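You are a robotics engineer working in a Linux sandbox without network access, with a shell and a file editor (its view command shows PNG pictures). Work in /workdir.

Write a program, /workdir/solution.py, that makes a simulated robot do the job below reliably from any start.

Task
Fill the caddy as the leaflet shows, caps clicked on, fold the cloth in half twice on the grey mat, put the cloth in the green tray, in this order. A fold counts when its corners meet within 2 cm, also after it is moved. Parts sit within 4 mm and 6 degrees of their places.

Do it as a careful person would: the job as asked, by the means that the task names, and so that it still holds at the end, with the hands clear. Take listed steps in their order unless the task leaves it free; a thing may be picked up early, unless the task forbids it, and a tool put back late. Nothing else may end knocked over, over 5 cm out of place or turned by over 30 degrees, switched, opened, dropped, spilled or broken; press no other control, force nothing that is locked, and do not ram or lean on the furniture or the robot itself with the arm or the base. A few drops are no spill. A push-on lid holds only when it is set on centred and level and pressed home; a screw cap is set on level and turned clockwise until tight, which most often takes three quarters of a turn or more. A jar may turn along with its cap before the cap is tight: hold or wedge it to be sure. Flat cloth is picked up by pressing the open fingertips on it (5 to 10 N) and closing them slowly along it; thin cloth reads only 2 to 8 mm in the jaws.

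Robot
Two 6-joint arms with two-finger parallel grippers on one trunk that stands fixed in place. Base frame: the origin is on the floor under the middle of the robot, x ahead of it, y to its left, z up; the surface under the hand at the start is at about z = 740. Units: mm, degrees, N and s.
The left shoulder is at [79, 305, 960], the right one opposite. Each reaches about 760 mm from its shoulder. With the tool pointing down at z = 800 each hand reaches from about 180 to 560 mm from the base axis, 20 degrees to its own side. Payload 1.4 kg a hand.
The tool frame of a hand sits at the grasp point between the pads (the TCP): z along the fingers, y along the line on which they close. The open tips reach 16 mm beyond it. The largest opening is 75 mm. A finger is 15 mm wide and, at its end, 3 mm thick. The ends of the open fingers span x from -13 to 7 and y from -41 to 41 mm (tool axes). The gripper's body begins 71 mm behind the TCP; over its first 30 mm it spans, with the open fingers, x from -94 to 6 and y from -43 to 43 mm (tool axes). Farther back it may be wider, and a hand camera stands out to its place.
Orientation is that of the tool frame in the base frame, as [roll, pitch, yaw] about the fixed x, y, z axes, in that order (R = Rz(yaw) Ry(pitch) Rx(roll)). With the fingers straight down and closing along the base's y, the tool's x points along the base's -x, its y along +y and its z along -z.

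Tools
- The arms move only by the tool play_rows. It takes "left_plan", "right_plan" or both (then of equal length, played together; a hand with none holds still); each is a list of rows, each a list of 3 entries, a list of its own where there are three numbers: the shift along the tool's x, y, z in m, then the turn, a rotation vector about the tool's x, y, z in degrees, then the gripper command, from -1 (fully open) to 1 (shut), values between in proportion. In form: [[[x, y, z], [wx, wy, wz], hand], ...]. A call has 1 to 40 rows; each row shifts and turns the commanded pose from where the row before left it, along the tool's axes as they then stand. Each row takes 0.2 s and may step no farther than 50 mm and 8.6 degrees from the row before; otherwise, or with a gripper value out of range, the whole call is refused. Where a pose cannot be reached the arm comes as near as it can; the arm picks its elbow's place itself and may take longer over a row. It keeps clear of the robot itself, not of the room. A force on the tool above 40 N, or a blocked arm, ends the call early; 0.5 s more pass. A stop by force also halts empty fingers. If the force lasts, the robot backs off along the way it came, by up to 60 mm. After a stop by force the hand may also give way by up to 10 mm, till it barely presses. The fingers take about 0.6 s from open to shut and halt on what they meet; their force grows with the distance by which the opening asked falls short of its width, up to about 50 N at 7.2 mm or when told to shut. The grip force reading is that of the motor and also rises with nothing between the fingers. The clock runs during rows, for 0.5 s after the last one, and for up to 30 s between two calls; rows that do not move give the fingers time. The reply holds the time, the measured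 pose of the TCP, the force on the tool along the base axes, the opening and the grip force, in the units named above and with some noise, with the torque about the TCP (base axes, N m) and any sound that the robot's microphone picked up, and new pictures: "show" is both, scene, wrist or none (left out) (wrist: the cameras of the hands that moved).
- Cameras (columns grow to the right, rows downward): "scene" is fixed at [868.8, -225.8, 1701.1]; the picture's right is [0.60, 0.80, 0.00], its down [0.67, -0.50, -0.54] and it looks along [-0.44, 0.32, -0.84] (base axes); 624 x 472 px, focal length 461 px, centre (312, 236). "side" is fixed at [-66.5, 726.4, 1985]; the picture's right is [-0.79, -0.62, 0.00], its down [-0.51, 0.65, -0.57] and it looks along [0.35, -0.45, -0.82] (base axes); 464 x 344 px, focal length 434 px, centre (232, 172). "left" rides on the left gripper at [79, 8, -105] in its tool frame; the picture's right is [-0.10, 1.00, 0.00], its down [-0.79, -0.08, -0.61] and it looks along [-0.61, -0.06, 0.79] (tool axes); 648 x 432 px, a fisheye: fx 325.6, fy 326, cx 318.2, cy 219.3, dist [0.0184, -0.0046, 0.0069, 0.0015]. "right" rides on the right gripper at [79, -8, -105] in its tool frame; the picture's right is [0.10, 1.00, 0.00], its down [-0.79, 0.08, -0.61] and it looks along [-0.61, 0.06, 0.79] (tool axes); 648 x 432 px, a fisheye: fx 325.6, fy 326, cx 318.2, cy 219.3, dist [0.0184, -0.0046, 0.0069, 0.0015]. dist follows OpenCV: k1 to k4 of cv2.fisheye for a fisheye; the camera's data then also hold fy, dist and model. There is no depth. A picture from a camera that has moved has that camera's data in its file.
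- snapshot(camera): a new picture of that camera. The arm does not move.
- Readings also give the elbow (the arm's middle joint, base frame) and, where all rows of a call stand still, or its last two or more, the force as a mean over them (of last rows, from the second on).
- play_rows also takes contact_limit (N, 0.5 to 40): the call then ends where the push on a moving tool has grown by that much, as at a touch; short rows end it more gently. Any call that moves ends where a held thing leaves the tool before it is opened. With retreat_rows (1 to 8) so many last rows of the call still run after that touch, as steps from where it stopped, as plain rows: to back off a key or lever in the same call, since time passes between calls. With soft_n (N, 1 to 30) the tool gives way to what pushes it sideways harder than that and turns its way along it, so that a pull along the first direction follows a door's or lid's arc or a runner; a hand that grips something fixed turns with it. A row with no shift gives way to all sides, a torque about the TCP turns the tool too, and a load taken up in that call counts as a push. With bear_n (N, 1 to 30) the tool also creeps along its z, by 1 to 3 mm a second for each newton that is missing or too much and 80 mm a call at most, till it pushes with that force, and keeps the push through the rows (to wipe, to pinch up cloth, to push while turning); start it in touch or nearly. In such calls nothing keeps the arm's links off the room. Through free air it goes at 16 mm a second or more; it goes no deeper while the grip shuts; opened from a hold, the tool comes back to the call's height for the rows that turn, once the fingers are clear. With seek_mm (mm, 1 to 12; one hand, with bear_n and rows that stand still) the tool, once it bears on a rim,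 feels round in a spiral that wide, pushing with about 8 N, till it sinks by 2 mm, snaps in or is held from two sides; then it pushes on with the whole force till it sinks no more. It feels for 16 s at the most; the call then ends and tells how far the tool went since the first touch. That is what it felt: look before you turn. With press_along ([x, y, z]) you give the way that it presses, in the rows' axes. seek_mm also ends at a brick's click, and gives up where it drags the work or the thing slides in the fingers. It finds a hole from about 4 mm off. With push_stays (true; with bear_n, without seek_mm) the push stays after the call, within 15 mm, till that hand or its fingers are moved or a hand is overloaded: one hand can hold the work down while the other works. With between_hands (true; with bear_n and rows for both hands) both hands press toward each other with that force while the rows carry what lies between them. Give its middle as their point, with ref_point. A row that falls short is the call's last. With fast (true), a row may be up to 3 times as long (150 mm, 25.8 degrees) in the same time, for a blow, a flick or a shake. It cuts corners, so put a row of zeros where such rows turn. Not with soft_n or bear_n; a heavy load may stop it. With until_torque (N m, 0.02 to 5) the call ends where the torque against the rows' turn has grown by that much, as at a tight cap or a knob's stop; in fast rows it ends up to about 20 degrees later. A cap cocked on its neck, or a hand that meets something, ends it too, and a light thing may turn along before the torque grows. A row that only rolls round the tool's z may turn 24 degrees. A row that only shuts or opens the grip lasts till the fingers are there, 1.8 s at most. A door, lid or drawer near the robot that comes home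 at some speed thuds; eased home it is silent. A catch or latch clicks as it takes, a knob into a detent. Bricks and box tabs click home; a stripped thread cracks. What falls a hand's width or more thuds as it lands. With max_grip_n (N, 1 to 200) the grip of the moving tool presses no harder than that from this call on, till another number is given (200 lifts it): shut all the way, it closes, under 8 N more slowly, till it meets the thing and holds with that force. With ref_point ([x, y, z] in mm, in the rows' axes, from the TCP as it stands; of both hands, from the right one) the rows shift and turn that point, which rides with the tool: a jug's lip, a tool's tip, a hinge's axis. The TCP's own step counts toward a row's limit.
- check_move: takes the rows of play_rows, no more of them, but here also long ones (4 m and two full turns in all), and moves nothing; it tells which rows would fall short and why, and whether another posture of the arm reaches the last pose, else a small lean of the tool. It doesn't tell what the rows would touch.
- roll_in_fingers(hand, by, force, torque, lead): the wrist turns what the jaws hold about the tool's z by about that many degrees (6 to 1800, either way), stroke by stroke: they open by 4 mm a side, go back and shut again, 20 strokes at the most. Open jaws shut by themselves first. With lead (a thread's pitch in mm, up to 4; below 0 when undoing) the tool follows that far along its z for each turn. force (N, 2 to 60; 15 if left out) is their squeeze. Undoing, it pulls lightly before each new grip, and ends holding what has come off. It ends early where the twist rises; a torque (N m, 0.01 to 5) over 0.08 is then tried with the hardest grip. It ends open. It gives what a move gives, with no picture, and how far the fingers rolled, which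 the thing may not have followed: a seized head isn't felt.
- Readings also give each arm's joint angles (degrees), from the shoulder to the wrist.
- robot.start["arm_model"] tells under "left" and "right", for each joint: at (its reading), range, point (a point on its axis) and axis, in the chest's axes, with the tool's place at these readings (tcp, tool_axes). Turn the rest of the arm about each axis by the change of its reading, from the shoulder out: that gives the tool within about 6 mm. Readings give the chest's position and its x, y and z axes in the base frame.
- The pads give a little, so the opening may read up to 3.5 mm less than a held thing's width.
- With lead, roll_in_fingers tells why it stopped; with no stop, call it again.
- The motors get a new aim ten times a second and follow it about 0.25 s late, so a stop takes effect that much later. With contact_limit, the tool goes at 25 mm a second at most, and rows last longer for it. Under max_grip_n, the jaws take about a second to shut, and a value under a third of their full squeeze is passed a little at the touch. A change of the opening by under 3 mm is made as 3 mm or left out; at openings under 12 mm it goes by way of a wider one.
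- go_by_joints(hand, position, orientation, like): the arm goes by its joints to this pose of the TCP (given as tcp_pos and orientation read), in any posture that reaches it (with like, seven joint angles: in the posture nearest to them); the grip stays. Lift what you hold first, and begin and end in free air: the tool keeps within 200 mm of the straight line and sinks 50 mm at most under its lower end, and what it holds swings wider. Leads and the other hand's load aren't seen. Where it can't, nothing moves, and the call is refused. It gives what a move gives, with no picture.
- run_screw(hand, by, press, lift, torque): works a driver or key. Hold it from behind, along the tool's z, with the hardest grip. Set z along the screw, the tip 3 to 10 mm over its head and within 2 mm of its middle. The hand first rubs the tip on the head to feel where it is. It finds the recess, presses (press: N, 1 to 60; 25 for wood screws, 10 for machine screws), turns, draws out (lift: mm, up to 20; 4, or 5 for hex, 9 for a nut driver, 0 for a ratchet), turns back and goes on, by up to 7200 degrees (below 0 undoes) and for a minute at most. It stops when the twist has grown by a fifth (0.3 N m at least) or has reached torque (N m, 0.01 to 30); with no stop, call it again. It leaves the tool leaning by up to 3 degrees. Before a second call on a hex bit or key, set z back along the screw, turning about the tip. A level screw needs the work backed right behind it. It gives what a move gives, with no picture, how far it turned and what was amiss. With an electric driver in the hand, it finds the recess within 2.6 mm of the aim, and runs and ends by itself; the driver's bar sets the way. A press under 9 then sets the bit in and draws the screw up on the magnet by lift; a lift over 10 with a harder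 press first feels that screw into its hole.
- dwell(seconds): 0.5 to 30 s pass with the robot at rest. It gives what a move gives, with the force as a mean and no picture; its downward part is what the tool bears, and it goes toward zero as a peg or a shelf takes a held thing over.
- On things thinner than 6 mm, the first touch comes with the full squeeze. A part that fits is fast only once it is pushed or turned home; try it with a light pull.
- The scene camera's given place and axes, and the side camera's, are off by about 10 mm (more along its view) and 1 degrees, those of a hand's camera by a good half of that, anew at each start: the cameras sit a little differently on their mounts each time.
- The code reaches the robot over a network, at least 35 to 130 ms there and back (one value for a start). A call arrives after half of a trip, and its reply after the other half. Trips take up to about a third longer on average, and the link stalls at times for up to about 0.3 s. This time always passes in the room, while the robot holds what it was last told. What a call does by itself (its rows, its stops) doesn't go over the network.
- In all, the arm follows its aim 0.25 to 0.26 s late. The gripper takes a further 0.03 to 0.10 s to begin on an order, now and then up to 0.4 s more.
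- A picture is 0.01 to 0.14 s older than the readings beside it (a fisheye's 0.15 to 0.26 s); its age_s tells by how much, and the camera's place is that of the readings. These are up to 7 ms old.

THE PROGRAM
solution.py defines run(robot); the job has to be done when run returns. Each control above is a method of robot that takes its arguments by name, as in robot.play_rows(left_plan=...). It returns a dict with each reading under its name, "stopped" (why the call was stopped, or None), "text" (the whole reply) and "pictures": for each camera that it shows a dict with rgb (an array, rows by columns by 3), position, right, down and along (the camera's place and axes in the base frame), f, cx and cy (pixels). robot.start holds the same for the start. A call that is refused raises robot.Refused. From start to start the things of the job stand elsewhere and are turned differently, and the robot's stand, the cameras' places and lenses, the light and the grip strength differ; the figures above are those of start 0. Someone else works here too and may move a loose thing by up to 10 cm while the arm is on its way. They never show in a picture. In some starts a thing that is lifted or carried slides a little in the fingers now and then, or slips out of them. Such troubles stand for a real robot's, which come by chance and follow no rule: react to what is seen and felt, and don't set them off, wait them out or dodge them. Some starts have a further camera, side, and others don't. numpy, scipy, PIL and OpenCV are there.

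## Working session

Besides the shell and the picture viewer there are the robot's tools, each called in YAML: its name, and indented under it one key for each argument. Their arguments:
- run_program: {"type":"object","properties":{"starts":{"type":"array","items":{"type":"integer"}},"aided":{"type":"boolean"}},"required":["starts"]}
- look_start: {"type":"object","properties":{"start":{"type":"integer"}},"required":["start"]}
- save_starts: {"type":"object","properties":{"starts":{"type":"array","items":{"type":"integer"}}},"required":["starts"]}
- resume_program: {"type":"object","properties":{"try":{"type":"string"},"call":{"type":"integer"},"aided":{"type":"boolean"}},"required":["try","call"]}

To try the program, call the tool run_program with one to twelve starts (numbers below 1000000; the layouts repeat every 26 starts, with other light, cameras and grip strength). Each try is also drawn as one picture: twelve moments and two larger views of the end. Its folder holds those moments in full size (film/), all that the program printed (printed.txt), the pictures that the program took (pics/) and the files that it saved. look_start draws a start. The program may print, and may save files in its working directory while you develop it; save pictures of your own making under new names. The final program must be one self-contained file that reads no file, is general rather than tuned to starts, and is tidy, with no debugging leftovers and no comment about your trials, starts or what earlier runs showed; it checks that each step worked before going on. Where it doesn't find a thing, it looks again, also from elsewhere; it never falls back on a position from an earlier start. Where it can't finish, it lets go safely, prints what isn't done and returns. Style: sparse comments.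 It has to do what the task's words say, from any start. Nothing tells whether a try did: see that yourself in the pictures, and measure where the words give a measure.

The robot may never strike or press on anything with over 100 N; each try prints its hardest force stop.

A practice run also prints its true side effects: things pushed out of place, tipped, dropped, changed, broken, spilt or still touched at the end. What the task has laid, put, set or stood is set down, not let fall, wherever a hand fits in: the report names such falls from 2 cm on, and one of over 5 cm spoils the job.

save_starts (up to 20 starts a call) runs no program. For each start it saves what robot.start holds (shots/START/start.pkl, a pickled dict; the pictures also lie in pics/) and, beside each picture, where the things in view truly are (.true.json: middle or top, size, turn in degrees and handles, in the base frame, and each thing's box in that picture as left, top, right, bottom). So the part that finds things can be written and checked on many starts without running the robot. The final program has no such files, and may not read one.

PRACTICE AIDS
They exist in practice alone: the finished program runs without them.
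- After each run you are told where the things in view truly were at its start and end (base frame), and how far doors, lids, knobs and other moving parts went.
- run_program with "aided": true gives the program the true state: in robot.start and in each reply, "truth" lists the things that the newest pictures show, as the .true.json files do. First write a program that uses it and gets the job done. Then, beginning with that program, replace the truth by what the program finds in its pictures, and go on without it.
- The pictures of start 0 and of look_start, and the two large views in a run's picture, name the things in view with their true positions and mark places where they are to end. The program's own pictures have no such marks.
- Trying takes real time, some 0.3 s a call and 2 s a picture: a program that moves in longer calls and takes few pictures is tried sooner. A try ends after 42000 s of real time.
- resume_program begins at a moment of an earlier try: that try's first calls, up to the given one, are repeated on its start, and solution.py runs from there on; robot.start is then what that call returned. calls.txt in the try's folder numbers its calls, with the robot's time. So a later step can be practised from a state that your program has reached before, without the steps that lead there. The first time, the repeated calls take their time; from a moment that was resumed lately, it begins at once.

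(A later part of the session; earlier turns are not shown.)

```bash
cd /workdir && python3 - <<'E'
from ed import *
sub('src/h_survey.py','middle[1] + 640','middle[1] + 710')
P='src/l_pinch.py'
block(P,"    def pat(self","    def straddle(",'''    def bear(self, arms, force):
        """Sinks the fingertips onto what lies under them, and presses it flat."""
        self.carry({arm: [arm.tool().shifted((MAT + 1 - (arm.tool() * Pose(fingertip(arm.tool().R))).p[2]) * UP)] for arm in arms}, 4, free=False)
        self.play({arm: np.linspace(arm.order, self.bearing_on(arm, -force * UP, fingertip(arm.tool().R)), 4)[1:] for arm in arms})

    def pat(self, arm, spot, force=3.5):
        tool = self.posture(arm, spot, np.cross(unit(level(spot - SHOULDER[arm.side], 0)), UP), 1, range(-30, 31, 6), width=0,
                            also=[40 * UP], twists=range(-90, 91, 30))
        self.hover(arm, tool, 0)
        self.touch(arm, tool, -force * UP)
        self.relax(arm)
        self.rise(arm)

    def scoop(self, arm, tool, way, layers):
        """The inner finger holds the cloth down while the outer one sweeps the edge up against it; tells whether that caught it.

        The hand's lean keeps the outer finger on the ground, also up the mat's edge."""
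        self.touch(arm, tool, 2 * way - 8 * UP if layers == 1 else K('side', 1.5) * way - K('f2', 3.5) * UP)
        self.fingers(arm, way)  # dev
        widths, tool = np.r_[np.linspace(arm.opening, 13, int(arm.opening / 5)), 0, 0, 0], arm.tool()
        pin = self.tip(arm) + way * arm.opening / 2
        drops = [self.ground(pin) + THICK[layers] - self.ground(pin - (width - 6 * (width < widths[0])) * way) for width in widths]
        leans = np.degrees(drops / np.maximum(widths, 16) - drops[0] / widths[0]).clip(max=90 * (layers > 1))
        tools = Pose(pin - np.outer(widths / 2, way), turn(np.outer(leans, np.cross(way, UP))) @ tool.R) * Pose(-TIP)
        changes = arm.joints(tools) - arm.joints(tool)
        if not np.isfinite(changes).all():
            changes = np.outer((widths[0] - widths) / 2, self.sideways(arm, way))
        with suppress(Slipped):
            self.play({arm: arm.order + changes[1:]}, [arm.grip] + [jaw(width) for width in widths[1:-1]])
        self.fingers(arm, way)  # dev
        arm.grasp = self.tip(arm)
        with suppress(Slipped):
            self.relax(arm)
        return arm.opening > HELD

''')
sub(P,'< MAT_HALF + 2 else','< MAT_HALF + 4 else')
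M='src/m_cloth.py'
block(M,"    def quad(self","    def holding(",'''    def near_corners(self):
        """The left and the right corner of the edge that faces the robot."""
        views, (x, y, _) = [], self.mat.p
        for arm in self.arms * 3:
            views += self.tour(arm, self.on_mat(-80, 60 * HAND[arm.side]), 4)
            with suppress(Stuck):
                outline, cut = cloth_outline(views, Map(x - 260, x + 300, y - 320, y + 320, 2), MAT + 2)
                corners = corners_of(outline)
                left, right = map(level, np.roll(corners, -np.argmax(corners @ [-1, 1]), 0)[:2])
                if not cut.any() and abs(norm(left - right) - SIDE) < 25:
                    self.park(arm)
                    return {self.left: left, self.right: right}
        raise Stuck('the cloth was not found lying open')

''')
block(M,"        self.hover(arm, place()[0]","    def far_corners(",'''        for aside in (0, 30, 0, -30, 0):
            tool = place()[0]
            with suppress(Stuck):
                self.hover(arm, tool.shifted(abs(aside) * UP - aside * level(tool.R[:, 0], 0)), depth + 6)
            view = self.look(arm)
            seen = cloth_corner([view], corner, *edges, self.ground(corner) + 2 * layers - 1, 60)
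            self.tell('end ' + arm.side, seen, view)  # dev
            if seen is not None:
                miss = seen - corner
                corner = seen if layers == 1 else corner + miss * min(.4, 4 / max(norm(miss), 1))
                if not aside and (layers > 1 or norm(miss) < 15):
                    break
        facings = [arm.facing]
        tool, way = place()
        return corner, way, self.scoop(arm, tool, way, layers)

    def unroll(self, hinges, depth, layers):
        """Sets the held pleats down, each at a spot and facing a way, lets them spring open and smooths them out."""
        low, wide = 5 + 2 * layers, depth + 8
        poses = lambda *vias: {arm: [self.holding(arm, spot + on * way + up * UP, way) for on, up in vias] for arm, (spot, way) in hinges.items()}
        self.carry(poses((0, low)), free=False)
        for arm, (spot, way) in hinges.items():
            self.settle(arm, spot + low * UP, TIP, 1.5, 2)
        self.tell('laid')  # dev
        self.carry(poses((wide / 2, low)), 6, wide)
        on = wide / 2 + depth - K('comb', 12)
        self.carry(poses((on, low + 1)), 6)
        self.tell('combed', None, self.look(list(hinges)[-1]))  # dev
        if K('iron', 3):
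            self.bear(hinges, K('iron', 3))
        self.carry(poses((on, 20), (on, 45)), 12, free=False)

    def take_corners(self, corners):
        """Each hand takes a near corner and they pull the edge between them taut; returns how far ahead and left of its corner each grips."""
        axes = rot(2, bearing(corners[self.left] - corners[self.right]) - 90)
        (ahead, left, _), insets = axes.T, {}
        for more in (0, 4, 12, 12, 24):
            for arm in [arm for arm in self.arms if arm not in insets]:
                hand = HAND[arm.side]
                corners[arm], _, held = self.pick(arm, corners[arm], (-ahead, hand * left), K('h', 30) - 2 * hand + more, 1, (-hand, hand))
                if held:
                    insets[arm] = level(arm.grasp - corners[arm], 0) @ axes
                else:
                    self.rise(arm)
            if len(insets) == 2:
                down = {arm: arm.tool() for arm in self.arms}
                with suppress(Slipped):
                    self.carry({arm: [down[arm].shifted(30 * UP + HAND[arm.side] * left * shift) for shift in (0, 12)] for arm in self.arms}, free=False)
                log('   insets', *[v[:2].round() for v in insets.values()], 'span %.0f' % ((self.tip(self.left) - self.tip(self.right)) @ left))  # dev
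                insets = {arm: inset for arm, inset in insets.items() if arm.opening > HELD}
                if len(insets) == 2:
                    return insets
                self.carry({arm: [down[arm].shifted((3 if arm in insets else 30) * UP)] for arm in self.arms})
        raise Stuck('a corner of the cloth could not be picked up')

    def site(self):
        """Where the cloth's far edge is to lie, and the arm that then best reaches both its ends."""
        options = []
        for arm, x, y in product(self.arms, (20, 0, -20), (-8, 7, 22)):
            edge = self.mat * flat(x, y, 0)
            ends = edge.carry(np.array([[0, SIDE / 2, 0], [0, -SIDE / 2, 0]]))
            left, right = norm((ends - SHOULDER[arm.side])[:, :2])
            room = gap(self.scenery(), carry_balls(edge, np.linspace([0, SIDE / 2, 10, 0], [-SIDE / 2, SIDE / 2, 10, 0], 9)))
            strain = np.maximum([left - 490, right - 570, 2 * (45 - room), 440 - edge.p[0]], 0)
            options.append((strain @ strain + .7 * ((x - 10) ** 2 + (y - 7) ** 2), edge, arm))
        return min(options, key=lambda option: option[0])[1:]

''')
sub(M,"self.take_corners(self.lay_out())","self.take_corners(self.near_corners())")
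sub(M,"        goal = self.mat * flat(np.clip(474 - self.mat.p[0], -20, 0), 8, 0)\n","        goal, self.peeler = self.site()\n        log('   site', (self.mat.inv() * goal).p[:2], self.peeler.side)  # dev\n        goal = goal * flat(-20, 0, 0)\n")
block(M,"        arm = self.left if self.mat.p[1] > -80","    def trailing(",'''        arm, corner, target = self.peeler, self.ends[self.left], self.ends[self.right]
        across = unit(target - corner)
        ahead = np.cross(UP, across)
        self.park(self.other(arm))
        for depth in K('deep', (35, 40, 46)):
            corner, way, held = self.pick(arm, corner, (ahead, -across), depth, 2, [1])
            down = arm.tool()
            self.rise(arm, 25)
            view = self.look(arm)
            self.tell('raised', None, view)  # dev
            if held and not self.left_behind(view, corner, across - ahead):
                break
            self.glide(arm, down.shifted(2 * UP), 8, False)
            self.carry({arm: [down.shifted(4 * UP - way * depth / 2)]}, 5, depth)
            self.rise(arm)
        else:
            raise Stuck('the two left corners could not be picked up')
        inset = level(arm.grasp - corner, 0)
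        hinge = target + (inset @ ahead + K('hx', 5)) * ahead - (inset @ across - K('hy', 8)) * across
        log('   inset %.0f %.0f' % (inset @ ahead, inset @ across))  # dev
        self.carry({arm: [self.holding(arm, hinge + on * across - back * ahead + up * UP, rot(2, -yaw) @ across) for on, back, up, yaw in K('peel', PEEL)]}, K('step', 12))
        self.unroll({arm: (hinge, unit(across + ahead))}, norm(inset), 2)
        self.stack = target, (ahead, across)

    def left_behind(self, view, corner, inward):
        """Tells whether a picture still shows cloth where a corner lay."""
        spots = corner + np.concatenate([depth * rot(2, np.arange(-30, 31, 10)) @ unit(inward) for depth in (12, 15, 18)])
        log('   blue %.2f' % blueness(view, spots), view.sees(spots).sum())  # dev
        return blueness(view, spots) > .5

    def shift_tray(self, goal):
        """The right hand slides the tray by its near wall."""
        arm = self.right
        for _ in range(3):
            inward = rot(2, (bearing(self.tray.pose.R[:, 0]) + 45) % 90 - 45)[:, 0]
            spot, shift = level(self.tray.pose.p - 99.5 * inward, TABLE + 14), level(goal - self.tray.pose.p, 0)
            if norm(shift) < 20:
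                return
            tool = self.posture(arm, spot, inward, 1, also=[40 * UP, shift, shift + 40 * UP], twists=(0, 180), width=30, skip=[self.tray])
            self.grip([arm], 30, 4)
            self.travel(arm, arm.joints(tool * Pose(-35 * UP)))
            self.settle(arm, spot - 30 * tool.R[:, 2], TIP, 2)
            self.glide(arm, tool, 10)
            self.grip([arm], 0, 6, max_grip_n=10)
            log('   tray tilt %.0f' % slant(tool), self.tip(arm) - spot, arm.opening)  # dev
            with suppress(Slipped):
                self.glide(arm, tool.shifted(shift), 8, False)
            self.tray.pose = self.tray.pose.shifted(level(self.tip(arm) - spot, 0))
            self.grip([arm], 30, 4)
            self.glide(arm, arm.tool() * Pose(-40 * UP))
            self.find(self.tray)
        raise Stuck('the tray could not be slid along')

''')
block(M,"        self.hover(arm, grip(), OPEN)","        self.carry({arm: self.trailing(start, out, [(35",'''        for depth in K('deepest', (19, 24, 29)):
            self.hover(arm, grip(), OPEN)
            view = self.look(arm)
            seen = cloth_corner([view], corner, *edges, MAT + 4)
            self.tell('stack', None, view); log('    union', seen if seen is None else (seen - corner).round()[:2])  # dev
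            held = self.straddle(arm, grip())
            start, down = level(self.tip(arm)), arm.tool()
            self.carry({arm: [down.shifted(30 * UP - 8 * out), down.shifted(50 * UP - K('peek', 45) * out)]})
            view = self.look(arm)
            self.tell('lifted', None, view)  # dev
            if held and not self.left_behind(view, corner - 10 * out, -out):
                break
            self.carry({arm: [down.shifted(30 * UP - 8 * out), down.shifted(3 * UP)]})
            self.carry({arm: [arm.tool()] * 4}, 5, 45)
            self.rise(arm)
        else:
            raise Stuck('the four corners could not be picked up')
        if self.corners()[:, 2].min() < MAT + 12: raise Stuck('missed')  # dev
''')
sub(M,"level(corner - K('deepest', 19) * out)","level(corner - depth * out)")
sub(M,"[(35, 125), (100, 210), (120, 250)]","[(60, 125), (100, 210), (120, 250)]")
open('src/n_run.py','w').write('''class Job(Folder):
    def survey(self):
        self.calibrate()
        self.furnish()

    def clear_off(self):
        for arm in self.arms:
            with suppress(Stuck):
                self.park(arm)
        self.park(self.left)

    def give_up(self):
        """Sets down whatever the hands hold, and takes them away."""
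        self.rescue()
        arms = [arm for arm in self.arms if not arm.held and HELD < arm.opening < 9]
        with suppress(Stuck):
            if arms:
                self.carry({arm: [arm.tool().shifted((MAT + 35 - self.tip(arm)[2]) * UP)] for arm in arms})
        for arm in arms:
            with suppress(Stuck):
                self.grip([arm], 40, 4)
                self.rise(arm)
        with suppress(Stuck):
            self.clear_off()


def run(robot):
    job = Job(robot)
    steps = {'finding the things': job.survey, 'filling the caddy': job.fill, 'the first fold': job.fold_once,
             'the second fold': job.fold_again, 'putting the cloth into the tray': job.stow}
    for k, step in enumerate(steps.values()):
        try:
            step()
            job.clear_off()
        except Stuck as trouble:
            job.give_up()
            print(f'Stopped, as {trouble}. Not done: ' + ', '.join(list(steps)[k:]))
            return
    print('Done')
''')
sub(M,"        insets = self.take_corners(","        self.fixtures[0] = box(-2000, 2000, -2000, 2000, 0, TABLE + 22)\n        insets = self.take_corners(")
sub('t34.py',"    def quad(s, *a): return s.Q","    def near_corners(s): return dict(zip(s.arms, s.Q))\n    def left_behind(s, *a): return False")
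sub('t34.py',"if 'drape' in a[0]","if 'drape' in a[0] or 'site' in a[0] or 'tray' in a[0]")
sub('t34.py',"G['cloth_corner'] = lambda *a: None","G['cloth_corner'] = lambda v, c, *a: c")
E
python3 - <<'E'
import os; os.chdir('/workdir'); os.remove('tmp/cal/1.pkl')
E
./var.sh none "[dict()]" dbg cdbg cgo; nproc; for r in "range(0,7)" "range(7,14)" "range(14,20)" "range(20,26)"; do python3 t34.py "{}" "$r" > "tmp/o_$r.txt" 2>&1 & done; wait; cat tmp/o_range* | sed 's/  */ /g; s/\. / /g; s/\.]/]/g; s/tilt/t/g; s/ gap [0-9]* | *$//' | cut -c1-220
```

```text
2
0 site [ 0 22] leftonce t 27 gap 30 | gain t 27 gap 30 | drape way 43 t 33stow t 60
1 site [-20 -8] rightonce t 45 gap 30 | gain t 25 gap 30 | Traceback (most recent call last):
 File "/workdir/t34.py", line 35, in <module>
 try: getattr(b, name)(); print(name[-4:], 't %.0f gap %.0f' % (b.worst, b.tight), end=' | '); b.park(b.left); b.park(b.right)
 ~~~~~~~~~~~~~~~~^^
 File "<string>", line 2215, in stow
 File "<string>", line 2176, in shift_tray
 File "/workdir/t34.py", line 21, in posture
 def posture(s, arm, spot, way, *a, **k): s.last = (arm.side, spot.round(), round(bearing(way)), a[0]); return Folder.posture(s, arm, spot, way, *a, **k)
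 ~~~~~~~~~~~~~~^^^^^^^^^^^^^^^^^^^^^^^^^^^^
TypeError: Pincher.posture() got an unexpected keyword argument 'skip'
14 site [-20 22] leftonce t 27 gap 30 | gain t 39 gap 30 | Traceback (most recent call last):
 File "/workdir/t34.py", line 35, in <module>
 try: getattr(b, name)(); print(name[-4:], 't %.0f gap %.0f' % (b.worst, b.tight), end=' | '); b.park(b.left); b.park(b.right)
 ~~~~~~~~~~~~~~~~^^
 File "<string>", line 2215, in stow
 File "<string>", line 2176, in shift_tray
 File "/workdir/t34.py", line 21, in posture
 def posture(s, arm, spot, way, *a, **k): s.last = (arm.side, spot.round(), round(bearing(way)), a[0]); return Folder.posture(s, arm, spot, way, *a, **k)
 ~~~~~~~~~~~~~~^^^^^^^^^^^^^^^^^^^^^^^^^^^^
TypeError: Pincher.posture() got an unexpected keyword argument 'skip'
20 site [ 0 22] leftonce t 27 gap 30 | gain t 31 gap 30 | drape way 33 t 36stow t 60
21 site [-20 22] leftonce t 27 gap 30 | gain t 39 gap 30 | Traceback (most recent call last):
 File "/workdir/t34.py", line 35, in <module>
 try: getattr(b, name)(); print(name[-4:], 't %.0f gap %.0f' % (b.worst, b.tight), end=' | '); b.park(b.left); b.park(b.right)
 ~~~~~~~~~~~~~~~~^^
 File "<string>", line 2215, in stow
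 File "<string>", line 2176, in shift_tray
 File "/workdir/t34.py", line 21, in posture
 def posture(s, arm, spot, way, *a, **k): s.last = (arm.side, spot.round(), round(bearing(way)), a[0]); return Folder.posture(s, arm, spot, way, *a, **k)
 ~~~~~~~~~~~~~~^^^^^^^^^^^^^^^^^^^^^^^^^^^^
TypeError: Pincher.posture() got an unexpected keyword argument 'skip'
7 site [-20 22] leftonce t 27 gap 30 | gain t 39 gap 30 | drape way -38 t 24stow t 60
8 site [ 0 22] leftonce t 27 gap 30 | gain t 27 gap 30 | drape way 46 t 31stow t 60
9 site [-20 22] leftonce t 27 gap 30 | gain t 30 gap 30 | Traceback (most recent call last):
 File "/workdir/t34.py", line 35, in <module>
 try: getattr(b, name)(); print(name[-4:], 't %.0f gap %.0f' % (b.worst, b.tight), end=' | '); b.park(b.left); b.park(b.right)
 ~~~~~~~~~~~~~~~~^^
 File "<string>", line 2215, in stow
 File "<string>", line 2176, in shift_tray
 File "/workdir/t34.py", line 21, in posture
 def posture(s, arm, spot, way, *a, **k): s.last = (arm.side, spot.round(), round(bearing(way)), a[0]); return Folder.posture(s, arm, spot, way, *a, **k)
 ~~~~~~~~~~~~~~^^^^^^^^^^^^^^^^^^^^^^^^^^^^
TypeError: Pincher.posture() got an unexpected keyword argument 'skip'
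```

```bash
cd /workdir && python3 - <<'E'
from ed import *
P='src/l_pinch.py'
sub(P,"twists=(0,), apart=True):","twists=(0,), apart=True, skip=()):")
sub(P,"self.obstacles(arm)[1:]","self.obstacles(arm, skip)[1:]")
E
cat > reach.sh <<'E'
rm -f tmp/o_range*; for r in "range(0,13)" "range(13,26)"; do python3 t34.py "{}" "$r" > "tmp/o_$r.txt" 2>&1 & done; wait; cat tmp/o_range* | sed 's/  */ /g; s/\. / /g; s/\.]/]/g; s/tilt//g; s/ gap [0-9]* |//g; s/stow.*//; s/site//; s/once//; s/\(tray *[0-9]*\) \[[^]]*\] [0-9.]*/\1/g' | cut -c1-160 | tail -28
E
./var.sh none "[dict()]" dbg cdbg cgo; bash reach.sh
```

```text
0  [ 0 22] left  27 gain  27 drape way 43  33
1  [-20 -8] right  45 gain  25 tray  27 drape way -39  36 tray  27
2  [-20 22] left  27 gain  30 tray  0 drape way 32  30 tray  0
3  [-20 7] left  27 gain  30 tray  6 drape way -45  30 tray  6
4  [ 0 22] left  27 gain  27 tray  3 drape way 47  28 tray  3
5  [ 0 -8] right  27 gain  23 tray  0 drape way -40  33 tray  0
6  [ 0 22] left  27 gain  27 drape way 40  18
7  [-20 22] left  27 gain  39 drape way -38  24
8  [ 0 22] left  27 gain  27 drape way 46  31
9  [-20 22] left  27 gain  30 tray  3 drape way 36  30 tray  3
10  [-20 22] left  27 gain  30 tray  3 drape way -31  31 tray  3
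11  [-20 22] left  27 gain  30 tray  3 drape way 38  30 tray  3
12  [ 0 22] left  27 gain  28 tray  17 drape way 28  31 tray  17
13  [ 0 22] left  27 gain  27 drape way 44  33
14  [-20 22] left  27 gain  39 tray  15 drape way -47  30 tray  15
15  [-20 22] left  27 gain  39 tray  0 drape way -44  31 tray  0
16  [ 0 -8] right  27 gain  23 tray  6 drape way -32  33 tray  6
17  [-20 22] left  27 gain  39 drape way -41  27
18  [-20 22] left  27 gain  52 tray  24 drape way 39  28 tray  24
19  [-20 22] left  27 gain  30 tray  0 drape way -37  31 tray  0
20  [ 0 22] left  27 gain  31 drape way 33  36
21  [-20 22] left  27 gain  39 tray  12 drape way -41  31 tray  12
22  [-20 -8] right  27 gain  42 tray  0 drape way -46  31 tray  0
23  [-20 -8] right  27 gain  27 tray  0 drape way -53  31 tray  0
24  [ 0 -8] right  27 gain  23 tray  3 drape way 30  31 tray  3
25  [-20 22] leftfold_ STUCK the cloth is out of reach ['holding', 'posture', 'posture'] ('left', array([478., 136., 750]), 45, -1)
```

```bash
cd /workdir && python3 - <<'E'
from ed import *
M='src/m_cloth.py'
block(M,"    def site(self):","    def far_corners(",'''    def site(self):
        """Where the cloth's far edge is to lie, and the arm that then best reaches both its ends."""
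        options = []
        for arm, x, y in product(self.arms, (20, 0, -20), (-8, 7, 22)):
            edge = self.mat * flat(x, y, 0)
            left, right = edge.carry(np.array([[0, SIDE / 2, 0], [0, -SIDE / 2, 0]]))
            tilt = lambda arm, spot, yaw, facing, *leans: slant(self.posture(arm, spot, edge.R @ heading(yaw), facing, *leans, width=60, twists=range(-40, 41, 20)))
            with suppress(Stuck):
                tilts = np.array([tilt(self.left, left, 45, -1), tilt(arm, left, -135, 1, [0]), tilt(arm, right, -45, 1) * .7, 2 * max(440 - edge.p[0], 0)])
                options.append((tilts @ tilts + .4 * ((x - 10) ** 2 + (y - 7) ** 2), edge, arm))
        return min(options, key=lambda option: option[0], default=(0, self.mat, self.left))[1:]

''')
sub(M,"        goal, self.peeler = self.site()\n        log('   site', (self.mat.inv() * goal).p[:2], self.peeler.side)  # dev\n","")
sub(M,"        insets = self.take_corners(","        goal, self.peeler = self.site()\n        log('   site', (self.mat.inv() * goal).p[:2], self.peeler.side)  # dev\n        insets = self.take_corners(")
s=open(M).read().replace('excess > 30','excess > 75');open(M,'w').write(s)
sub('t34.py',"b.things = [b.tray, b.caddy]","b.things = [b.tray, b.caddy]; b.markers = [Thing(i, MARKER, i) for i in INKS]; b.bottle = Thing('b', BOTTLE); b.eraser = Thing('e', ERASER)\n    for t in b.markers + [b.bottle, b.eraser]: t.pose = b.seat(t).poses()[0]; b.things.append(t)")
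E
./var.sh none "[dict()]" dbg cdbg cgo; bash reach.sh
```

```text
0  [0 7] left  27 gain  28 drape way 43  33
1  [-20 22] right  39 gain  30 tray  27 drape way -39  36 tray  27
2  [ 0 22] left  27 gain  33 drape way 32  39
3  [0 7] left  27 gain  36 tray  6 drape way -45  30 tray  6
4  [0 7] left  27 gain  28 tray  3 drape way 47  28 tray  3
5  [20 -8] right  27 gain  24 drape way -40  46
6  [20 7] left  27 gain  30 drape way 40  18
7  [ 0 22] left  27 gain  42 drape way -38  24
8  [0 7] left  27 gain  28 drape way 46  31
9  [ 0 22] left  27 gain  33 tray  3 drape way 36  30 tray  3
10  [0 7] left  27 gain  36 tray  3 drape way -31  31 tray  3
11  [0 7] left  27 gain  36 tray  3 drape way 38  30 tray  3
12  [0 7] left  27 gain  34 tray  17 drape way 28  31 tray  17
13  [0 7] left  27 gain  28 drape way 44  33
14  [ 0 22] left  27 gain  42 tray  15 drape way -47  30 tray  15
15  [0 7] left  27 gain  43 tray  0 drape way -44  31 tray  0
16  [20 7] right  27 gain  26 tray  6 drape way -32  33 tray  6
17  [ 0 22] left  27 gain  42 drape way -41  27
18  [-20 22] left  27 gain  52 tray  24 drape way 39  28 tray  24
19  [ 0 22] left  27 gain  33 tray  0 drape way -37  31 tray  0
20  [ 0 -8] right  27 gain  30 drape way 33  36
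21  [ 0 22] left  27 gain  42 tray  12 drape way -41  31 tray  12
22  [0 7] right  27 gain  45 drape way -46  45
23  [-20 -8] right  27 gain  27 drape way -53  39
24  [20 7] right  27 gain  26 tray  3 drape way 30  31 tray  3
25  [-20 7] left  27 gain  42 drape way -41  42
```

```bash
cd /workdir && python3 - <<'E'
from ed import *
M='src/m_cloth.py'
sub(M,"tilt(arm, left, -135, 1, [0]), tilt(arm, right, -45, 1) * .7,","1.4 * tilt(arm, left, -135, 1, [0]), tilt(arm, right, -45, 1),")
sub(M,"+ .4 * ((x - 10)","+ .3 * ((x - 10)")
E
./var.sh none "[dict()]" dbg cdbg cgo; python3 t34.py "{}" "[22,1,20,7]" | cut -c1-90
```

```text
22        site [0. 7.] rightonce tilt 27 gap 30 | gain tilt 45 gap 30 |        drape way -
1        site [-20.   7.] rightonce tilt 42 gap 30 | gain tilt 27 gap 30 |        tray til
20        site [ 0. -8.] rightonce tilt 27 gap 30 | gain tilt 30 gap 30 |        drape way
7        site [-20.  22.] leftonce tilt 27 gap 30 | gain tilt 39 gap 30 |        drape way
```

run_program:
  starts: [0,3,4,12,14,18]
  aided: true

```text
start 0: the program ran to its end; ended at 232 s after 104 calls; force stops 0; side effects: wb cloth is still touched; picture: runs/125_start0/film.png
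truly, at the start (base frame, mm): marker caddy middle [598.0, 318.0, 764.0], turned 62.0 degrees; black marker middle [373.0, 447.0, 755.0], turned -90.0 degrees; blue marker middle [373.0, 535.0, 755.0], turned -90.0 degrees; red marker middle [373.0, 405.0, 755.0], turned -90.0 degrees; green marker middle [373.0, 491.0, 755.0], turned -90.0 degrees; board eraser middle [590.0, 507.0, 755.0], turned 161.0 degrees; board spray bottle middle [312.0, 299.0, 798.0], turned 27.0 degrees; black marker cap middle [473.0, 379.0, 750.0], turned 96.0 degrees; blue marker cap middle [448.0, 322.0, 750.0], turned 25.0 degrees; red marker cap middle [458.0, 271.0, 750.0], turned -10.0 degrees; green marker cap middle [359.0, 366.0, 750.0], turned -173.0 degrees; cloth middle [445.0, 37.0, 744.0], its own corners [[273.0, 169.0, 741.0], [312.0, -134.0, 743.0], [617.0, -90.0, 743.0], [580.0, 196.0, 743.0]], 99% lying open; grey mat top [484.0, 45.0, 742.0], turned -90.0 degrees; tray top [589.0, -276.0, 744.0], turned -92.0 degrees
truly, at the end (base frame, mm): marker caddy middle [598.0, 318.0, 764.0], turned 62.0 degrees; black marker middle [373.0, 447.0, 755.0], turned -90.0 degrees; blue marker middle [373.0, 535.0, 755.0], turned -90.0 degrees; red marker middle [373.0, 405.0, 755.0], turned -90.0 degrees; green marker middle [373.0, 491.0, 755.0], turned -90.0 degrees; board eraser middle [590.0, 507.0, 755.0], turned 161.0 degrees; board spray bottle middle [312.0, 299.0, 798.0], turned 27.0 degrees; black marker cap middle [473.0, 379.0, 750.0], turned 96.0 degrees; blue marker cap middle [448.0, 322.0, 750.0], turned 25.0 degrees; red marker cap middle [458.0, 271.0, 750.0], turned -10.0 degrees; green marker cap middle [359.0, 366.0, 750.0], turned -173.0 degrees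; cloth middle [389.0, -3.0, 769.0], its own corners [[416.0, -85.0, 804.0], [412.0, -79.0, 791.0], [418.0, -85.0, 803.0], [482.0, 93.0, 745.0]], 26% lying open; grey mat top [484.0, 45.0, 742.0], turned -90.0 degrees; tray top [589.0, -276.0, 744.0], turned -92.0 degrees; green tray middle [589.0, -276.0, 755.0], turned -92.0 degrees; blue charging module middle [559.0, -440.0, 762.0], turned -87.0 degrees
calls 104 real 415

start 3: the program ran to its end; ended at 291 s after 130 calls; force stops 0; side effects: wb cloth is still touched; picture: runs/125_start3/film.png
truly, at the start (base frame, mm): marker caddy middle [557.0, 248.0, 763.0], turned -171.0 degrees; black marker middle [373.0, 397.0, 755.0], turned -90.0 degrees; blue marker middle [373.0, 485.0, 755.0], turned -90.0 degrees; red marker middle [373.0, 355.0, 755.0], turned -90.0 degrees; green marker middle [373.0, 441.0, 755.0], turned -90.0 degrees; board eraser middle [669.0, 444.0, 755.0], turned 115.0 degrees; board spray bottle middle [512.0, 400.0, 798.0], turned -144.0 degrees; black marker cap middle [531.0, 483.0, 750.0], turned 92.0 degrees; blue marker cap middle [363.0, 272.0, 750.0], turned -70.0 degrees; red marker cap middle [464.0, 522.0, 750.0], turned -166.0 degrees; green marker cap middle [273.0, 469.0, 750.0], turned 80.0 degrees; cloth middle [473.0, -29.0, 744.0], its own corners [[293.0, 92.0, 743.0], [351.0, -208.0, 743.0], [652.0, -145.0, 743.0], [598.0, 139.0, 743.0]], 99% lying open; grey mat top [484.0, -5.0, 742.0], turned -90.0 degrees; tray top [680.0, -327.0, 744.0], turned -90.0 degrees
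truly, at the end (base frame, mm): marker caddy middle [557.0, 248.0, 763.0], turned -171.0 degrees; black marker middle [373.0, 397.0, 755.0], turned -90.0 degrees; blue marker middle [373.0, 485.0, 755.0], turned -90.0 degrees; red marker middle [373.0, 355.0, 755.0], turned -90.0 degrees; green marker middle [373.0, 441.0, 755.0], turned -90.0 degrees; board eraser middle [669.0, 444.0, 755.0], turned 115.0 degrees; board spray bottle middle [512.0, 400.0, 798.0], turned -144.0 degrees; black marker cap middle [531.0, 483.0, 750.0], turned 92.0 degrees; blue marker cap middle [363.0, 272.0, 750.0], turned -70.0 degrees; red marker cap middle [464.0, 522.0, 750.0], turned -166.0 degrees; green marker cap middle [273.0, 469.0, 750.0], turned 80.0 degrees; cloth middle [403.0, -70.0, 767.0], its own corners [[445.0, -129.0, 837.0], [459.0, -116.0, 783.0], [458.0, -155.0, 743.0], [444.0, -128.0, 829.0]], 23% lying open; grey mat top [484.0, -5.0, 742.0], turned -90.0 degrees; tray top [606.0, -329.0, 744.0], turned -90.0 degrees; green tray middle [606.0, -329.0, 755.0], turned -90.0 degrees; blue charging module middle [559.0, -490.0, 762.0], turned -87.0 degrees
calls 130 real 610

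start 4: the program ran to its end; ended at 221 s after 96 calls; force stops 0; side effects: none; picture: runs/125_start4/film.png
truly, at the start (base frame, mm): marker caddy middle [601.0, 348.0, 763.0], turned 131.0 degrees; black marker middle [373.0, 447.0, 755.0], turned -90.0 degrees; blue marker middle [373.0, 535.0, 755.0], turned -90.0 degrees; red marker middle [373.0, 405.0, 755.0], turned -90.0 degrees; green marker middle [373.0, 491.0, 755.0], turned -90.0 degrees; board eraser middle [580.0, 525.0, 755.0], turned 60.0 degrees; board spray bottle middle [388.0, 284.0, 798.0], turned -156.0 degrees; black marker cap middle [320.0, 331.0, 750.0], turned -85.0 degrees; blue marker cap middle [431.0, 357.0, 750.0], turned -128.0 degrees; red marker cap middle [476.0, 251.0, 751.0], turned 85.0 degrees; green marker cap middle [487.0, 554.0, 750.0], turned 136.0 degrees; cloth middle [511.0, 55.0, 744.0], its own corners [[341.0, 189.0, 743.0], [376.0, -115.0, 743.0], [681.0, -74.0, 743.0], [648.0, 213.0, 743.0]], 99% lying open; grey mat top [484.0, 45.0, 742.0], turned -90.0 degrees; tray top [662.0, -274.0, 744.0], turned -88.0 degrees
truly, at the end (base frame, mm): marker caddy middle [601.0, 348.0, 763.0], turned 131.0 degrees; black marker middle [373.0, 447.0, 755.0], turned -90.0 degrees; blue marker middle [373.0, 535.0, 755.0], turned -90.0 degrees; red marker middle [373.0, 405.0, 755.0], turned -90.0 degrees; green marker middle [373.0, 491.0, 755.0], turned -90.0 degrees; board eraser middle [580.0, 525.0, 755.0], turned 60.0 degrees; board spray bottle middle [388.0, 284.0, 798.0], turned -156.0 degrees; black marker cap middle [320.0, 331.0, 750.0], turned -85.0 degrees; blue marker cap middle [431.0, 357.0, 750.0], turned -128.0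 degrees; red marker cap middle [476.0, 251.0, 751.0], turned 85.0 degrees; green marker cap middle [487.0, 554.0, 750.0], turned 136.0 degrees; cloth middle [391.0, -40.0, 749.0], its own corners [[458.0, -124.0, 745.0], [454.0, -111.0, 744.0], [448.0, -118.0, 743.0], [449.0, -118.0, 748.0]], 26% lying open; grey mat top [484.0, 45.0, 742.0], turned -90.0 degrees; tray top [555.0, -283.0, 744.0], turned -89.0 degrees; green tray middle [555.0, -283.0, 755.0], turned -89.0 degrees; blue charging module middle [559.0, -440.0, 762.0], turned -87.0 degrees
calls 96 real 373

start 12: the program ran to its end; ended at 182 s after 97 calls; force stops 0; side effects: none; picture: runs/125_start12/film.png
truly, at the start (base frame, mm): marker caddy middle [571.0, 362.0, 763.0], turned -6.0 degrees; black marker middle [423.0, 497.0, 755.0], turned -90.0 degrees; blue marker middle [423.0, 585.0, 755.0], turned -90.0 degrees; red marker middle [423.0, 455.0, 755.0], turned -90.0 degrees; green marker middle [423.0, 541.0, 755.0], turned -90.0 degrees; board eraser middle [563.0, 501.0, 755.0], turned -7.0 degrees; board spray bottle middle [325.0, 233.0, 798.0], turned 72.0 degrees; black marker cap middle [327.0, 352.0, 750.0], turned 163.0 degrees; blue marker cap middle [429.0, 307.0, 750.0], turned -158.0 degrees; red marker cap middle [325.0, 452.0, 750.0], turned -124.0 degrees; green marker cap middle [723.0, 469.0, 750.0], turned -174.0 degrees; cloth middle [534.0, 95.0, 744.0], its own corners [[363.0, 227.0, 743.0], [400.0, -76.0, 743.0], [705.0, -32.0, 743.0], [670.0, 253.0, 743.0]], 99% lying open; grey mat top [534.0, 95.0, 742.0], turned -90.0 degrees; tray top [695.0, -223.0, 744.0], turned -107.0 degrees
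truly, at the end (base frame, mm): marker caddy middle [571.0, 362.0, 763.0], turned -6.0 degrees; black marker middle [423.0, 497.0, 755.0], turned -90.0 degrees; blue marker middle [423.0, 585.0, 755.0], turned -90.0 degrees; red marker middle [423.0, 455.0, 755.0], turned -90.0 degrees; green marker middle [423.0, 541.0, 755.0], turned -90.0 degrees; board eraser middle [563.0, 501.0, 755.0], turned -7.0 degrees; board spray bottle middle [325.0, 233.0, 798.0], turned 72.0 degrees; black marker cap middle [327.0, 352.0, 750.0], turned 163.0 degrees; blue marker cap middle [429.0, 307.0, 750.0], turned -158.0 degrees; red marker cap middle [325.0, 452.0, 750.0], turned -124.0 degrees; green marker cap middle [723.0, 469.0, 750.0], turned -174.0 degrees; cloth middle [450.0, 136.0, 748.0], its own corners [[493.0, 292.0, 761.0], [472.0, 5.0, 746.0], [511.0, -18.0, 747.0], [436.0, 282.0, 743.0]], 42% lying open; grey mat top [534.0, 95.0, 742.0], turned -90.0 degrees; tray top [695.0, -223.0, 744.0], turned -107.0 degrees; leaflet middle [883.0, 323.0, 873.0], turned -96.0 degrees
calls 97 real 338

start 14: the program ran to its end; ended at 317 s after 135 calls; force stops 0; side effects: wb cloth is still touched; picture: runs/125_start14/film.png
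truly, at the start (base frame, mm): marker caddy middle [522.0, 297.0, 763.0], turned -86.0 degrees; black marker middle [373.0, 347.0, 755.0], turned -90.0 degrees; blue marker middle [373.0, 435.0, 755.0], turned -90.0 degrees; red marker middle [373.0, 305.0, 755.0], turned -90.0 degrees; green marker middle [373.0, 391.0, 755.0], turned -90.0 degrees; board eraser middle [652.0, 215.0, 755.0], turned -85.0 degrees; board spray bottle middle [535.0, 440.0, 798.0], turned 80.0 degrees; black marker cap middle [367.0, 246.0, 750.0], turned -37.0 degrees; blue marker cap middle [290.0, 194.0, 750.0], turned 41.0 degrees; red marker cap middle [377.0, 160.0, 750.0], turned 153.0 degrees; green marker cap middle [428.0, 218.0, 750.0], turned -153.0 degrees; cloth middle [520.0, -78.0, 744.0], its own corners [[362.0, 70.0, 743.0], [370.0, -235.0, 743.0], [678.0, -221.0, 743.0], [671.0, 67.0, 743.0]], 99% lying open; grey mat top [484.0, -55.0, 742.0], turned -90.0 degrees; tray top [715.0, -398.0, 744.0], turned -92.0 degrees
truly, at the end (base frame, mm): marker caddy middle [522.0, 297.0, 763.0], turned -86.0 degrees; black marker middle [373.0, 347.0, 755.0], turned -90.0 degrees; blue marker middle [373.0, 435.0, 755.0], turned -90.0 degrees; red marker middle [373.0, 305.0, 755.0], turned -90.0 degrees; green marker middle [373.0, 391.0, 755.0], turned -90.0 degrees; board eraser middle [652.0, 215.0, 755.0], turned -85.0 degrees; board spray bottle middle [535.0, 440.0, 798.0], turned 80.0 degrees; black marker cap middle [367.0, 246.0, 750.0], turned -37.0 degrees; blue marker cap middle [290.0, 194.0, 750.0], turned 41.0 degrees; red marker cap middle [377.0, 160.0, 750.0], turned 153.0 degrees; green marker cap middle [428.0, 218.0, 750.0], turned -153.0 degrees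; cloth middle [395.0, -126.0, 755.0], its own corners [[477.0, -197.0, 758.0], [445.0, -196.0, 753.0], [442.0, -191.0, 743.0], [472.0, -178.0, 759.0]], 24% lying open; grey mat top [484.0, -55.0, 742.0], turned -90.0 degrees; tray top [604.0, -382.0, 744.0], turned -92.0 degrees; green tray middle [604.0, -382.0, 755.0], turned -92.0 degrees; blue charging module middle [559.0, -540.0, 762.0], turned -87.0 degrees
calls 135 real 661

start 18: the program ran to its end; ended at 213 s after 91 calls; force stops 0; side effects: none; picture: runs/125_start18/film.png
truly, at the start (base frame, mm): marker caddy middle [691.0, 256.0, 763.0], turned 2.0 degrees; black marker middle [473.0, 397.0, 755.0], turned -90.0 degrees; blue marker middle [473.0, 485.0, 755.0], turned -90.0 degrees; red marker middle [473.0, 355.0, 755.0], turned -90.0 degrees; green marker middle [473.0, 441.0, 755.0], turned -90.0 degrees; board eraser middle [718.0, 420.0, 755.0], turned 51.0 degrees; board spray bottle middle [516.0, 222.0, 798.0], turned 91.0 degrees; black marker cap middle [392.0, 222.0, 750.0], turned -145.0 degrees; blue marker cap middle [440.0, 222.0, 750.0], turned -79.0 degrees; red marker cap middle [358.0, 466.0, 750.0], turned -42.0 degrees; green marker cap middle [533.0, 302.0, 750.0], turned -52.0 degrees; cloth middle [584.0, -5.0, 744.0], its own corners [[413.0, 127.0, 743.0], [450.0, -176.0, 743.0], [755.0, -132.0, 743.0], [720.0, 153.0, 743.0]], 99% lying open; grey mat top [584.0, -5.0, 742.0], turned -90.0 degrees; tray top [759.0, -339.0, 744.0], turned -96.0 degrees
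truly, at the end (base frame, mm): marker caddy middle [691.0, 256.0, 763.0], turned 2.0 degrees; black marker middle [473.0, 397.0, 755.0], turned -90.0 degrees; blue marker middle [473.0, 485.0, 755.0], turned -90.0 degrees; red marker middle [473.0, 355.0, 755.0], turned -90.0 degrees; green marker middle [473.0, 441.0, 755.0], turned -90.0 degrees; board eraser middle [718.0, 420.0, 755.0], turned 51.0 degrees; board spray bottle middle [516.0, 222.0, 798.0], turned 91.0 degrees; black marker cap middle [392.0, 222.0, 750.0], turned -145.0 degrees; blue marker cap middle [440.0, 222.0, 750.0], turned -79.0 degrees; red marker cap middle [358.0, 466.0, 750.0], turned -42.0 degrees; green marker cap middle [533.0, 302.0, 750.0], turned -52.0 degrees; cloth middle [466.0, -81.0, 746.0], its own corners [[539.0, -170.0, 743.0], [524.0, -151.0, 745.0], [518.0, -142.0, 743.0], [541.0, -154.0, 748.0]], 30% lying open; grey mat top [584.0, -5.0, 742.0], turned -90.0 degrees; tray top [603.0, -329.0, 744.0], turned -95.0 degrees; green tray middle [603.0, -329.0, 755.0], turned -95.0 degrees; blue charging module middle [659.0, -490.0, 762.0], turned -87.0 degrees
calls 91 real 375
```

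```bash
cd /workdir && ./cz.sh 125 | grep -av JUMP | cut -c1-170
```

```text
== runs/125_start0
 site [0 7] left ; l 7 z -1.0 1.2 -> 1.2 sl 2.2 o 1.9 ; r 2 z 1.2 1.8 -> 1.7 sl 3.8 o 1.9
 insets [ 24 -17] [22 26] span 271 1.0,2.0 UNSEEN at [ 35 130] [ 0 -147] 2.5,-0.3 0.8,0.1 at [ 3 140] [ -41 -165] 2.9,-0.9 -0.7,-0.4 at [ -4 138] [ -39 -167]
combed 46 8, -13, 8| -3, 0, 7| 296 308 top 20 42.6 42.2 
 over [ 9 -0]
 over [-1 -3]
FOLD_ONCE 54 9, -13, 2| -5, 1, 10| 296 308 top 20 42.6 42.2 ; l 9 z -0.6 2.3 -> 1.9 sl 1.1 o 1.7
raised 65 -6, -12, 30| -5, 1, 10| 283 295 top 42 1.5 42.2 
 blue 0.00 21
 inset -26 27
combed 70 1, 6, 2| -2, -2, 1| 28, 239, 1| SPREAD 243 xy 243 top 45 45.8 42.2 
FOLD_AGAIN 75 1, 6, 4| -2, -2, 4| 28, 239, 0| SPREAD 243 xy 243 top 45 45.8 42.2 
 drape way 43 tilt 33
 union [ 4 -3] tilt 9 z 2.0 1.0 -> 2.6 sl -17.1 o 11.1
lifted 90 -4, 0, -4| -5, 1,-10| 46, 199,-56| SPREAD 212 xy 205 top 74 74.8 5.9 
 blue 1.00 14
 union [14 -4] tilt 9 z 0.1 -0.7 -> -1.0 sl -31.7 o 4.4
lifted 104 -2, 0, 1| -6, 6,-12| 64, 178,-58| SPREAD 199 xy 190 top 83 74.8 4.4 
 blue 0.00 0
STUCK missed
== runs/125_start12
 site [0 7] left ; l 10 z 0.2 1.3 -> 1.5 sl -0.7 o 0.0 ; r 2 z -1.2 -0.5 -> -0.7 sl 3.7 o 2.7 ; l 16 z -0.1 1.0 -> 1.1 sl -1.8 o 0.0 ; l 12 z 0.3 1.1 -> 1.3 sl -4.4 o 1.2
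 insets [23 27] [ 22 -28] span 264 UNSEEN 1.0,-6.0 at [ 0 161] [ 5 -97] UNSEEN -0.8,-7.7 at [ 0 161] [ -14 -118] UNSEEN 11.9,0.9 at [ 0 161] [ -13 -109]
combed 73 28, 3, 4| -39, 23, -1| 280 309 top 29 43.7 44.1 
 over None
 over [-9 -5]
FOLD_ONCE 81 28, 3, 4| -39, 23, -1| 280 309 top 29 43.7 44.1 ; l 7 z 0.2 2.0 -> 1.8 sl -1.3 o 0.0
raised 95 57, 8, 20| -39, 23, -1| 286 309 top 29 0.0 44.1 
STUCK a straight move is out of reach
== runs/125_start14
 site [ 0 22] left ; l 2 z -0.5 0.4 -> 0.6 sl 3.2 o 2.2 ; r 2 z 0.2 0.8 -> 0.7 sl 1.5 o 2.5
 insets [ 21 -22] [24 25] span 272 2.0,3.0 4.0,-1.0 at [ 39 155] [ 7 -154] 3.2,0.8 2.4,-0.7 at [ 4 170] [ -40 -136] 3.6,-1.0 2.6,0.5 at [ 4 169] [ -39 -135]
combed 46 -2, -11, 7| -3, 1, 8| 297 309 top 14 42.8 43.3 
 over [-3 -5]
 over [-2 -3]
FOLD_ONCE 54 -3, -11, 11| -4, 2, 10| 296 309 top 14 42.8 43.3 ; l 9 z -0.3 2.3 -> 1.4 sl 0.6 o 2.8
raised 65 0, 2, 8| -1, 4, 10| 286 288 top 42 2.8 43.3 
 blue 0.00 21
 inset -28 25
combed 72 28, -4, 0| 7, -4, 1| 22, -4, 6| SPREAD 28 xy 28 top 23 45.4 43.3 
FOLD_AGAIN 77 30, -6, 0| 7, -4, 2| 24, -4, 6| SPREAD 31 xy 31 top 22 45.4 43.3 
 tray tilt 9 [-2.8 0.8 -3.4] 5.2
 drape way -47 tilt 31
 union [ 25 -13] tilt 9 z 3.9 3.0 -> 3.9 sl -34.7 o 3.4
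lifted 104 0, 22, 59| 4, -5, 12| -26, 41, 82| SPREAD 95 xy 55 top 83 45.4 3.4 
 blue 0.99 18
 union None tilt 9 z 3.2 2.4 -> 3.8 sl -33.4 o 4.6
lifted 118 3, 26, 77| 5, -4, 12| -21, 47,101| SPREAD 113 xy 57 top 102 45.4 4.6 
 blue 0.99 11
 union None tilt 9 z 3.5 2.2 -> 3.4 sl -37.6 o 4.6
lifted 132 -7, 17, 97| 3, -5, 11| -14, 28, 99| SPREAD 104 xy 37 top 117 45.4 4.4 
 blue 1.00 1
STUCK the four corners could not be picked up
== runs/125_start18
 site [-20 22] left ; l 2 z -0.6 0.3 -> 0.4 sl 2.5 o 1.9 ; r 2 z -1.1 -0.3 -> -0.3 sl 2.2 o 1.9
 insets [ 20 -23] [25 22] span 274 2.0,3.0 2.0,-2.0 at [ 18 152] [ -18 -158] 4.2,0.9 0.1,-2.5 at [-13 168] [ -68 -139] 4.2,-1.3 -0.5,-1.0 at [-17 166] [ -67 -138]
combed 46 -4, -10, 14| -4, 1, 7| 297 307 top 15 40.7 41.4 
 over [-2 1]
 over [5 0]
FOLD_ONCE 54 -4, -10, 14| -5, 3, 10| 295 307 top 15 40.7 41.4 ; l 14 z -0.7 2.0 -> 1.0 sl -0.7 o 4.4
raised 65 6, -4, 4| -4, 5, 10| 277 286 top 42 2.2 41.4 
 blue 0.00 21
 inset -12 31
combed 72 20, -28, 3| 7, -8, 0| 14, -10, 2| SPREAD 35 xy 34 top 22 41.1 41.4 
FOLD_AGAIN 77 21, -28, 0| 6, -9, 2| 23, -12, 5| SPREAD 35 xy 35 top 22 41.1 41.4 
 tray tilt 21 [2.3 1.7 0.5] 8.9
 drape way 41 tilt 28
STUCK the cloth is out of reach
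== runs/125_start3
 site [20 7] left ; l 4 z -2.1 0.6 -> 0.4 sl 1.2 o 2.0 ; r 4 z -1.9 0.6 -> 0.3 sl 3.0 o 2.2
 insets [ 18 -22] [28 20] span 275 0.0,4.0 3.0,-1.0 at [ 58 136] [ 16 -173] 3.7,-0.1 1.5,-1.8 at [ 28 153] [ -28 -153] 3.7,0.0 1.4,-1.3 at [ 26 152] [ -27 -152]
combed 44 -1, -6, 6| -1, 2, 2| 299 307 top 9 42.3 43.1 
 over [-0 -0]
 over [-1 0]
FOLD_ONCE 52 -2, -7, 9| -1, 2, 2| 298 307 top 10 42.3 43.1 ; l 9 z -0.0 2.8 -> 2.0 sl 0.9 o 2.8
raised 62 1, 1, 16| 4, 8, 1| 281 286 top 44 2.8 43.1 
 blue 0.00 21
 inset -27 26
combed 69 14, -15, 2| 4, 8, 0| 6, -8, 4| SPREAD 25 xy 25 top 27 44.8 43.1 
FOLD_AGAIN 74 13, -14, 0| 4, 8, 1| 12, -8, 5| SPREAD 24 xy 24 top 27 44.8 43.1 
 tray tilt 0 [-0.4 -0.2 -4.8] 3.9
 drape way -45 tilt 30
 union [ 12 -13] tilt 9 z 3.1 1.8 -> 3.6 sl -26.5 o 12.3
lifted 98 4, -11, 7| 9, 7, 0| -29, 49, 84| SPREAD 103 xy 68 top 85 44.8 12.3 
 blue 1.00 11
 union None tilt 9 z 3.2 2.7 -> 7.5 sl -26.6 o 11.5
lifted 113 -8, 23, 74| 8, 9, 14| -10, 29, 74| SPREAD 80 xy 31 top 91 44.8 4.2 
 blue 1.00 3
 union None tilt 8 z 3.3 2.7 -> 3.7 sl -33.7 o 5.3
lifted 130 -13, 26, 94| 1, 39, 40| -14, 27, 86| SPREAD 98 xy 39 top 105 44.8 5.0 
 blue 0.00 0
STUCK missed
== runs/125_start4
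 site [0 7] left ; l 2 z -0.6 -0.1 -> -0.4 sl 2.7 o 1.5 ; r 2 z -0.2 0.6 -> 0.7 sl 1.1 o 1.9
 insets [ 22 -22] [23 24] span 274 -0.8,3.5 UNSEEN at [ 35 138] [ 0 -147] 3.0,2.2 1.7,-1.9 at [ 5 145] [ -35 -164] 3.0,-0.1 1.1,0.2 at [ 1 143] [ -34 -163]
combed 48 -1, -8, 7| 3, 4, 8| 296 308 top 11 41.4 41.6 
 over [-1 -0]
 over [ 2 -1]
FOLD_ONCE 56 -1, -7, 2| 2, 5, 10| 296 308 top 11 41.4 41.6 ; l 9 z -1.2 1.6 -> 1.0 sl 0.3 o 2.5
raised 67 2, -1, 10| 3, 10, 10| 276 287 top 38 2.5 41.6 
 blue 0.00 21
 inset -25 26
combed 74 10, -6, 1| 6, 7, 1| -1, -3, 3| SPREAD 14 xy 14 top 39 44.1 41.6 
FOLD_AGAIN 79 10, -6, 2| 6, 7, 1| 1, 0, 5| SPREAD 14 xy 14 top 39 44.1 41.6 
 tray tilt 0 [-1.6 0.1 -4.1] 4.0
 drape way 47 tilt 21
STUCK the cloth is out of reach
```

```bash
cd /workdir && for s in 14 3 4 18; do grep -a "^laid" runs/125_start$s/out.txt | tail -1 | sed 's/  */ /g'; done; ./cv.sh 4 '125_start14/v_07*combed*' '125_start3/v_06*combed*' '125_start4/v_07*combed*' '125_start18/v_07*combed*' '125_start14/s_*again*' '125_start3/s_*again*' '125_start4/s_*again*' '125_start18/s_*again*' '125_start14/v_09*stack*' '125_start3/v_0[89]*stack*' '125_start0/v_*raised*' '125_start3/v_*raised*'
```

```text
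laid 69 c3 -56,-124, 22| -16, 14, 30| 4, 0, 14| -14, 12, 21| SPREAD 37 xy 24 top 33 2.9 43.3 
laid 66 c3 -46,-133, 12| -22, 19, 28| 4, 8, 1| -18, 18, 11| SPREAD 40 xy 29 top 37 2.8 43.1 
laid 71 c3 -57,-143, 11| -18, 22, 19| 3, 10, 10| -22, 19, 10| SPREAD 34 xy 29 top 39 2.5 41.6 
laid 69 c3 -77,-116, 25| -4, 27, 27| 4, -5, 10| -11, 21, 24| SPREAD 38 xy 33 top 29 1.9 41.4 
```

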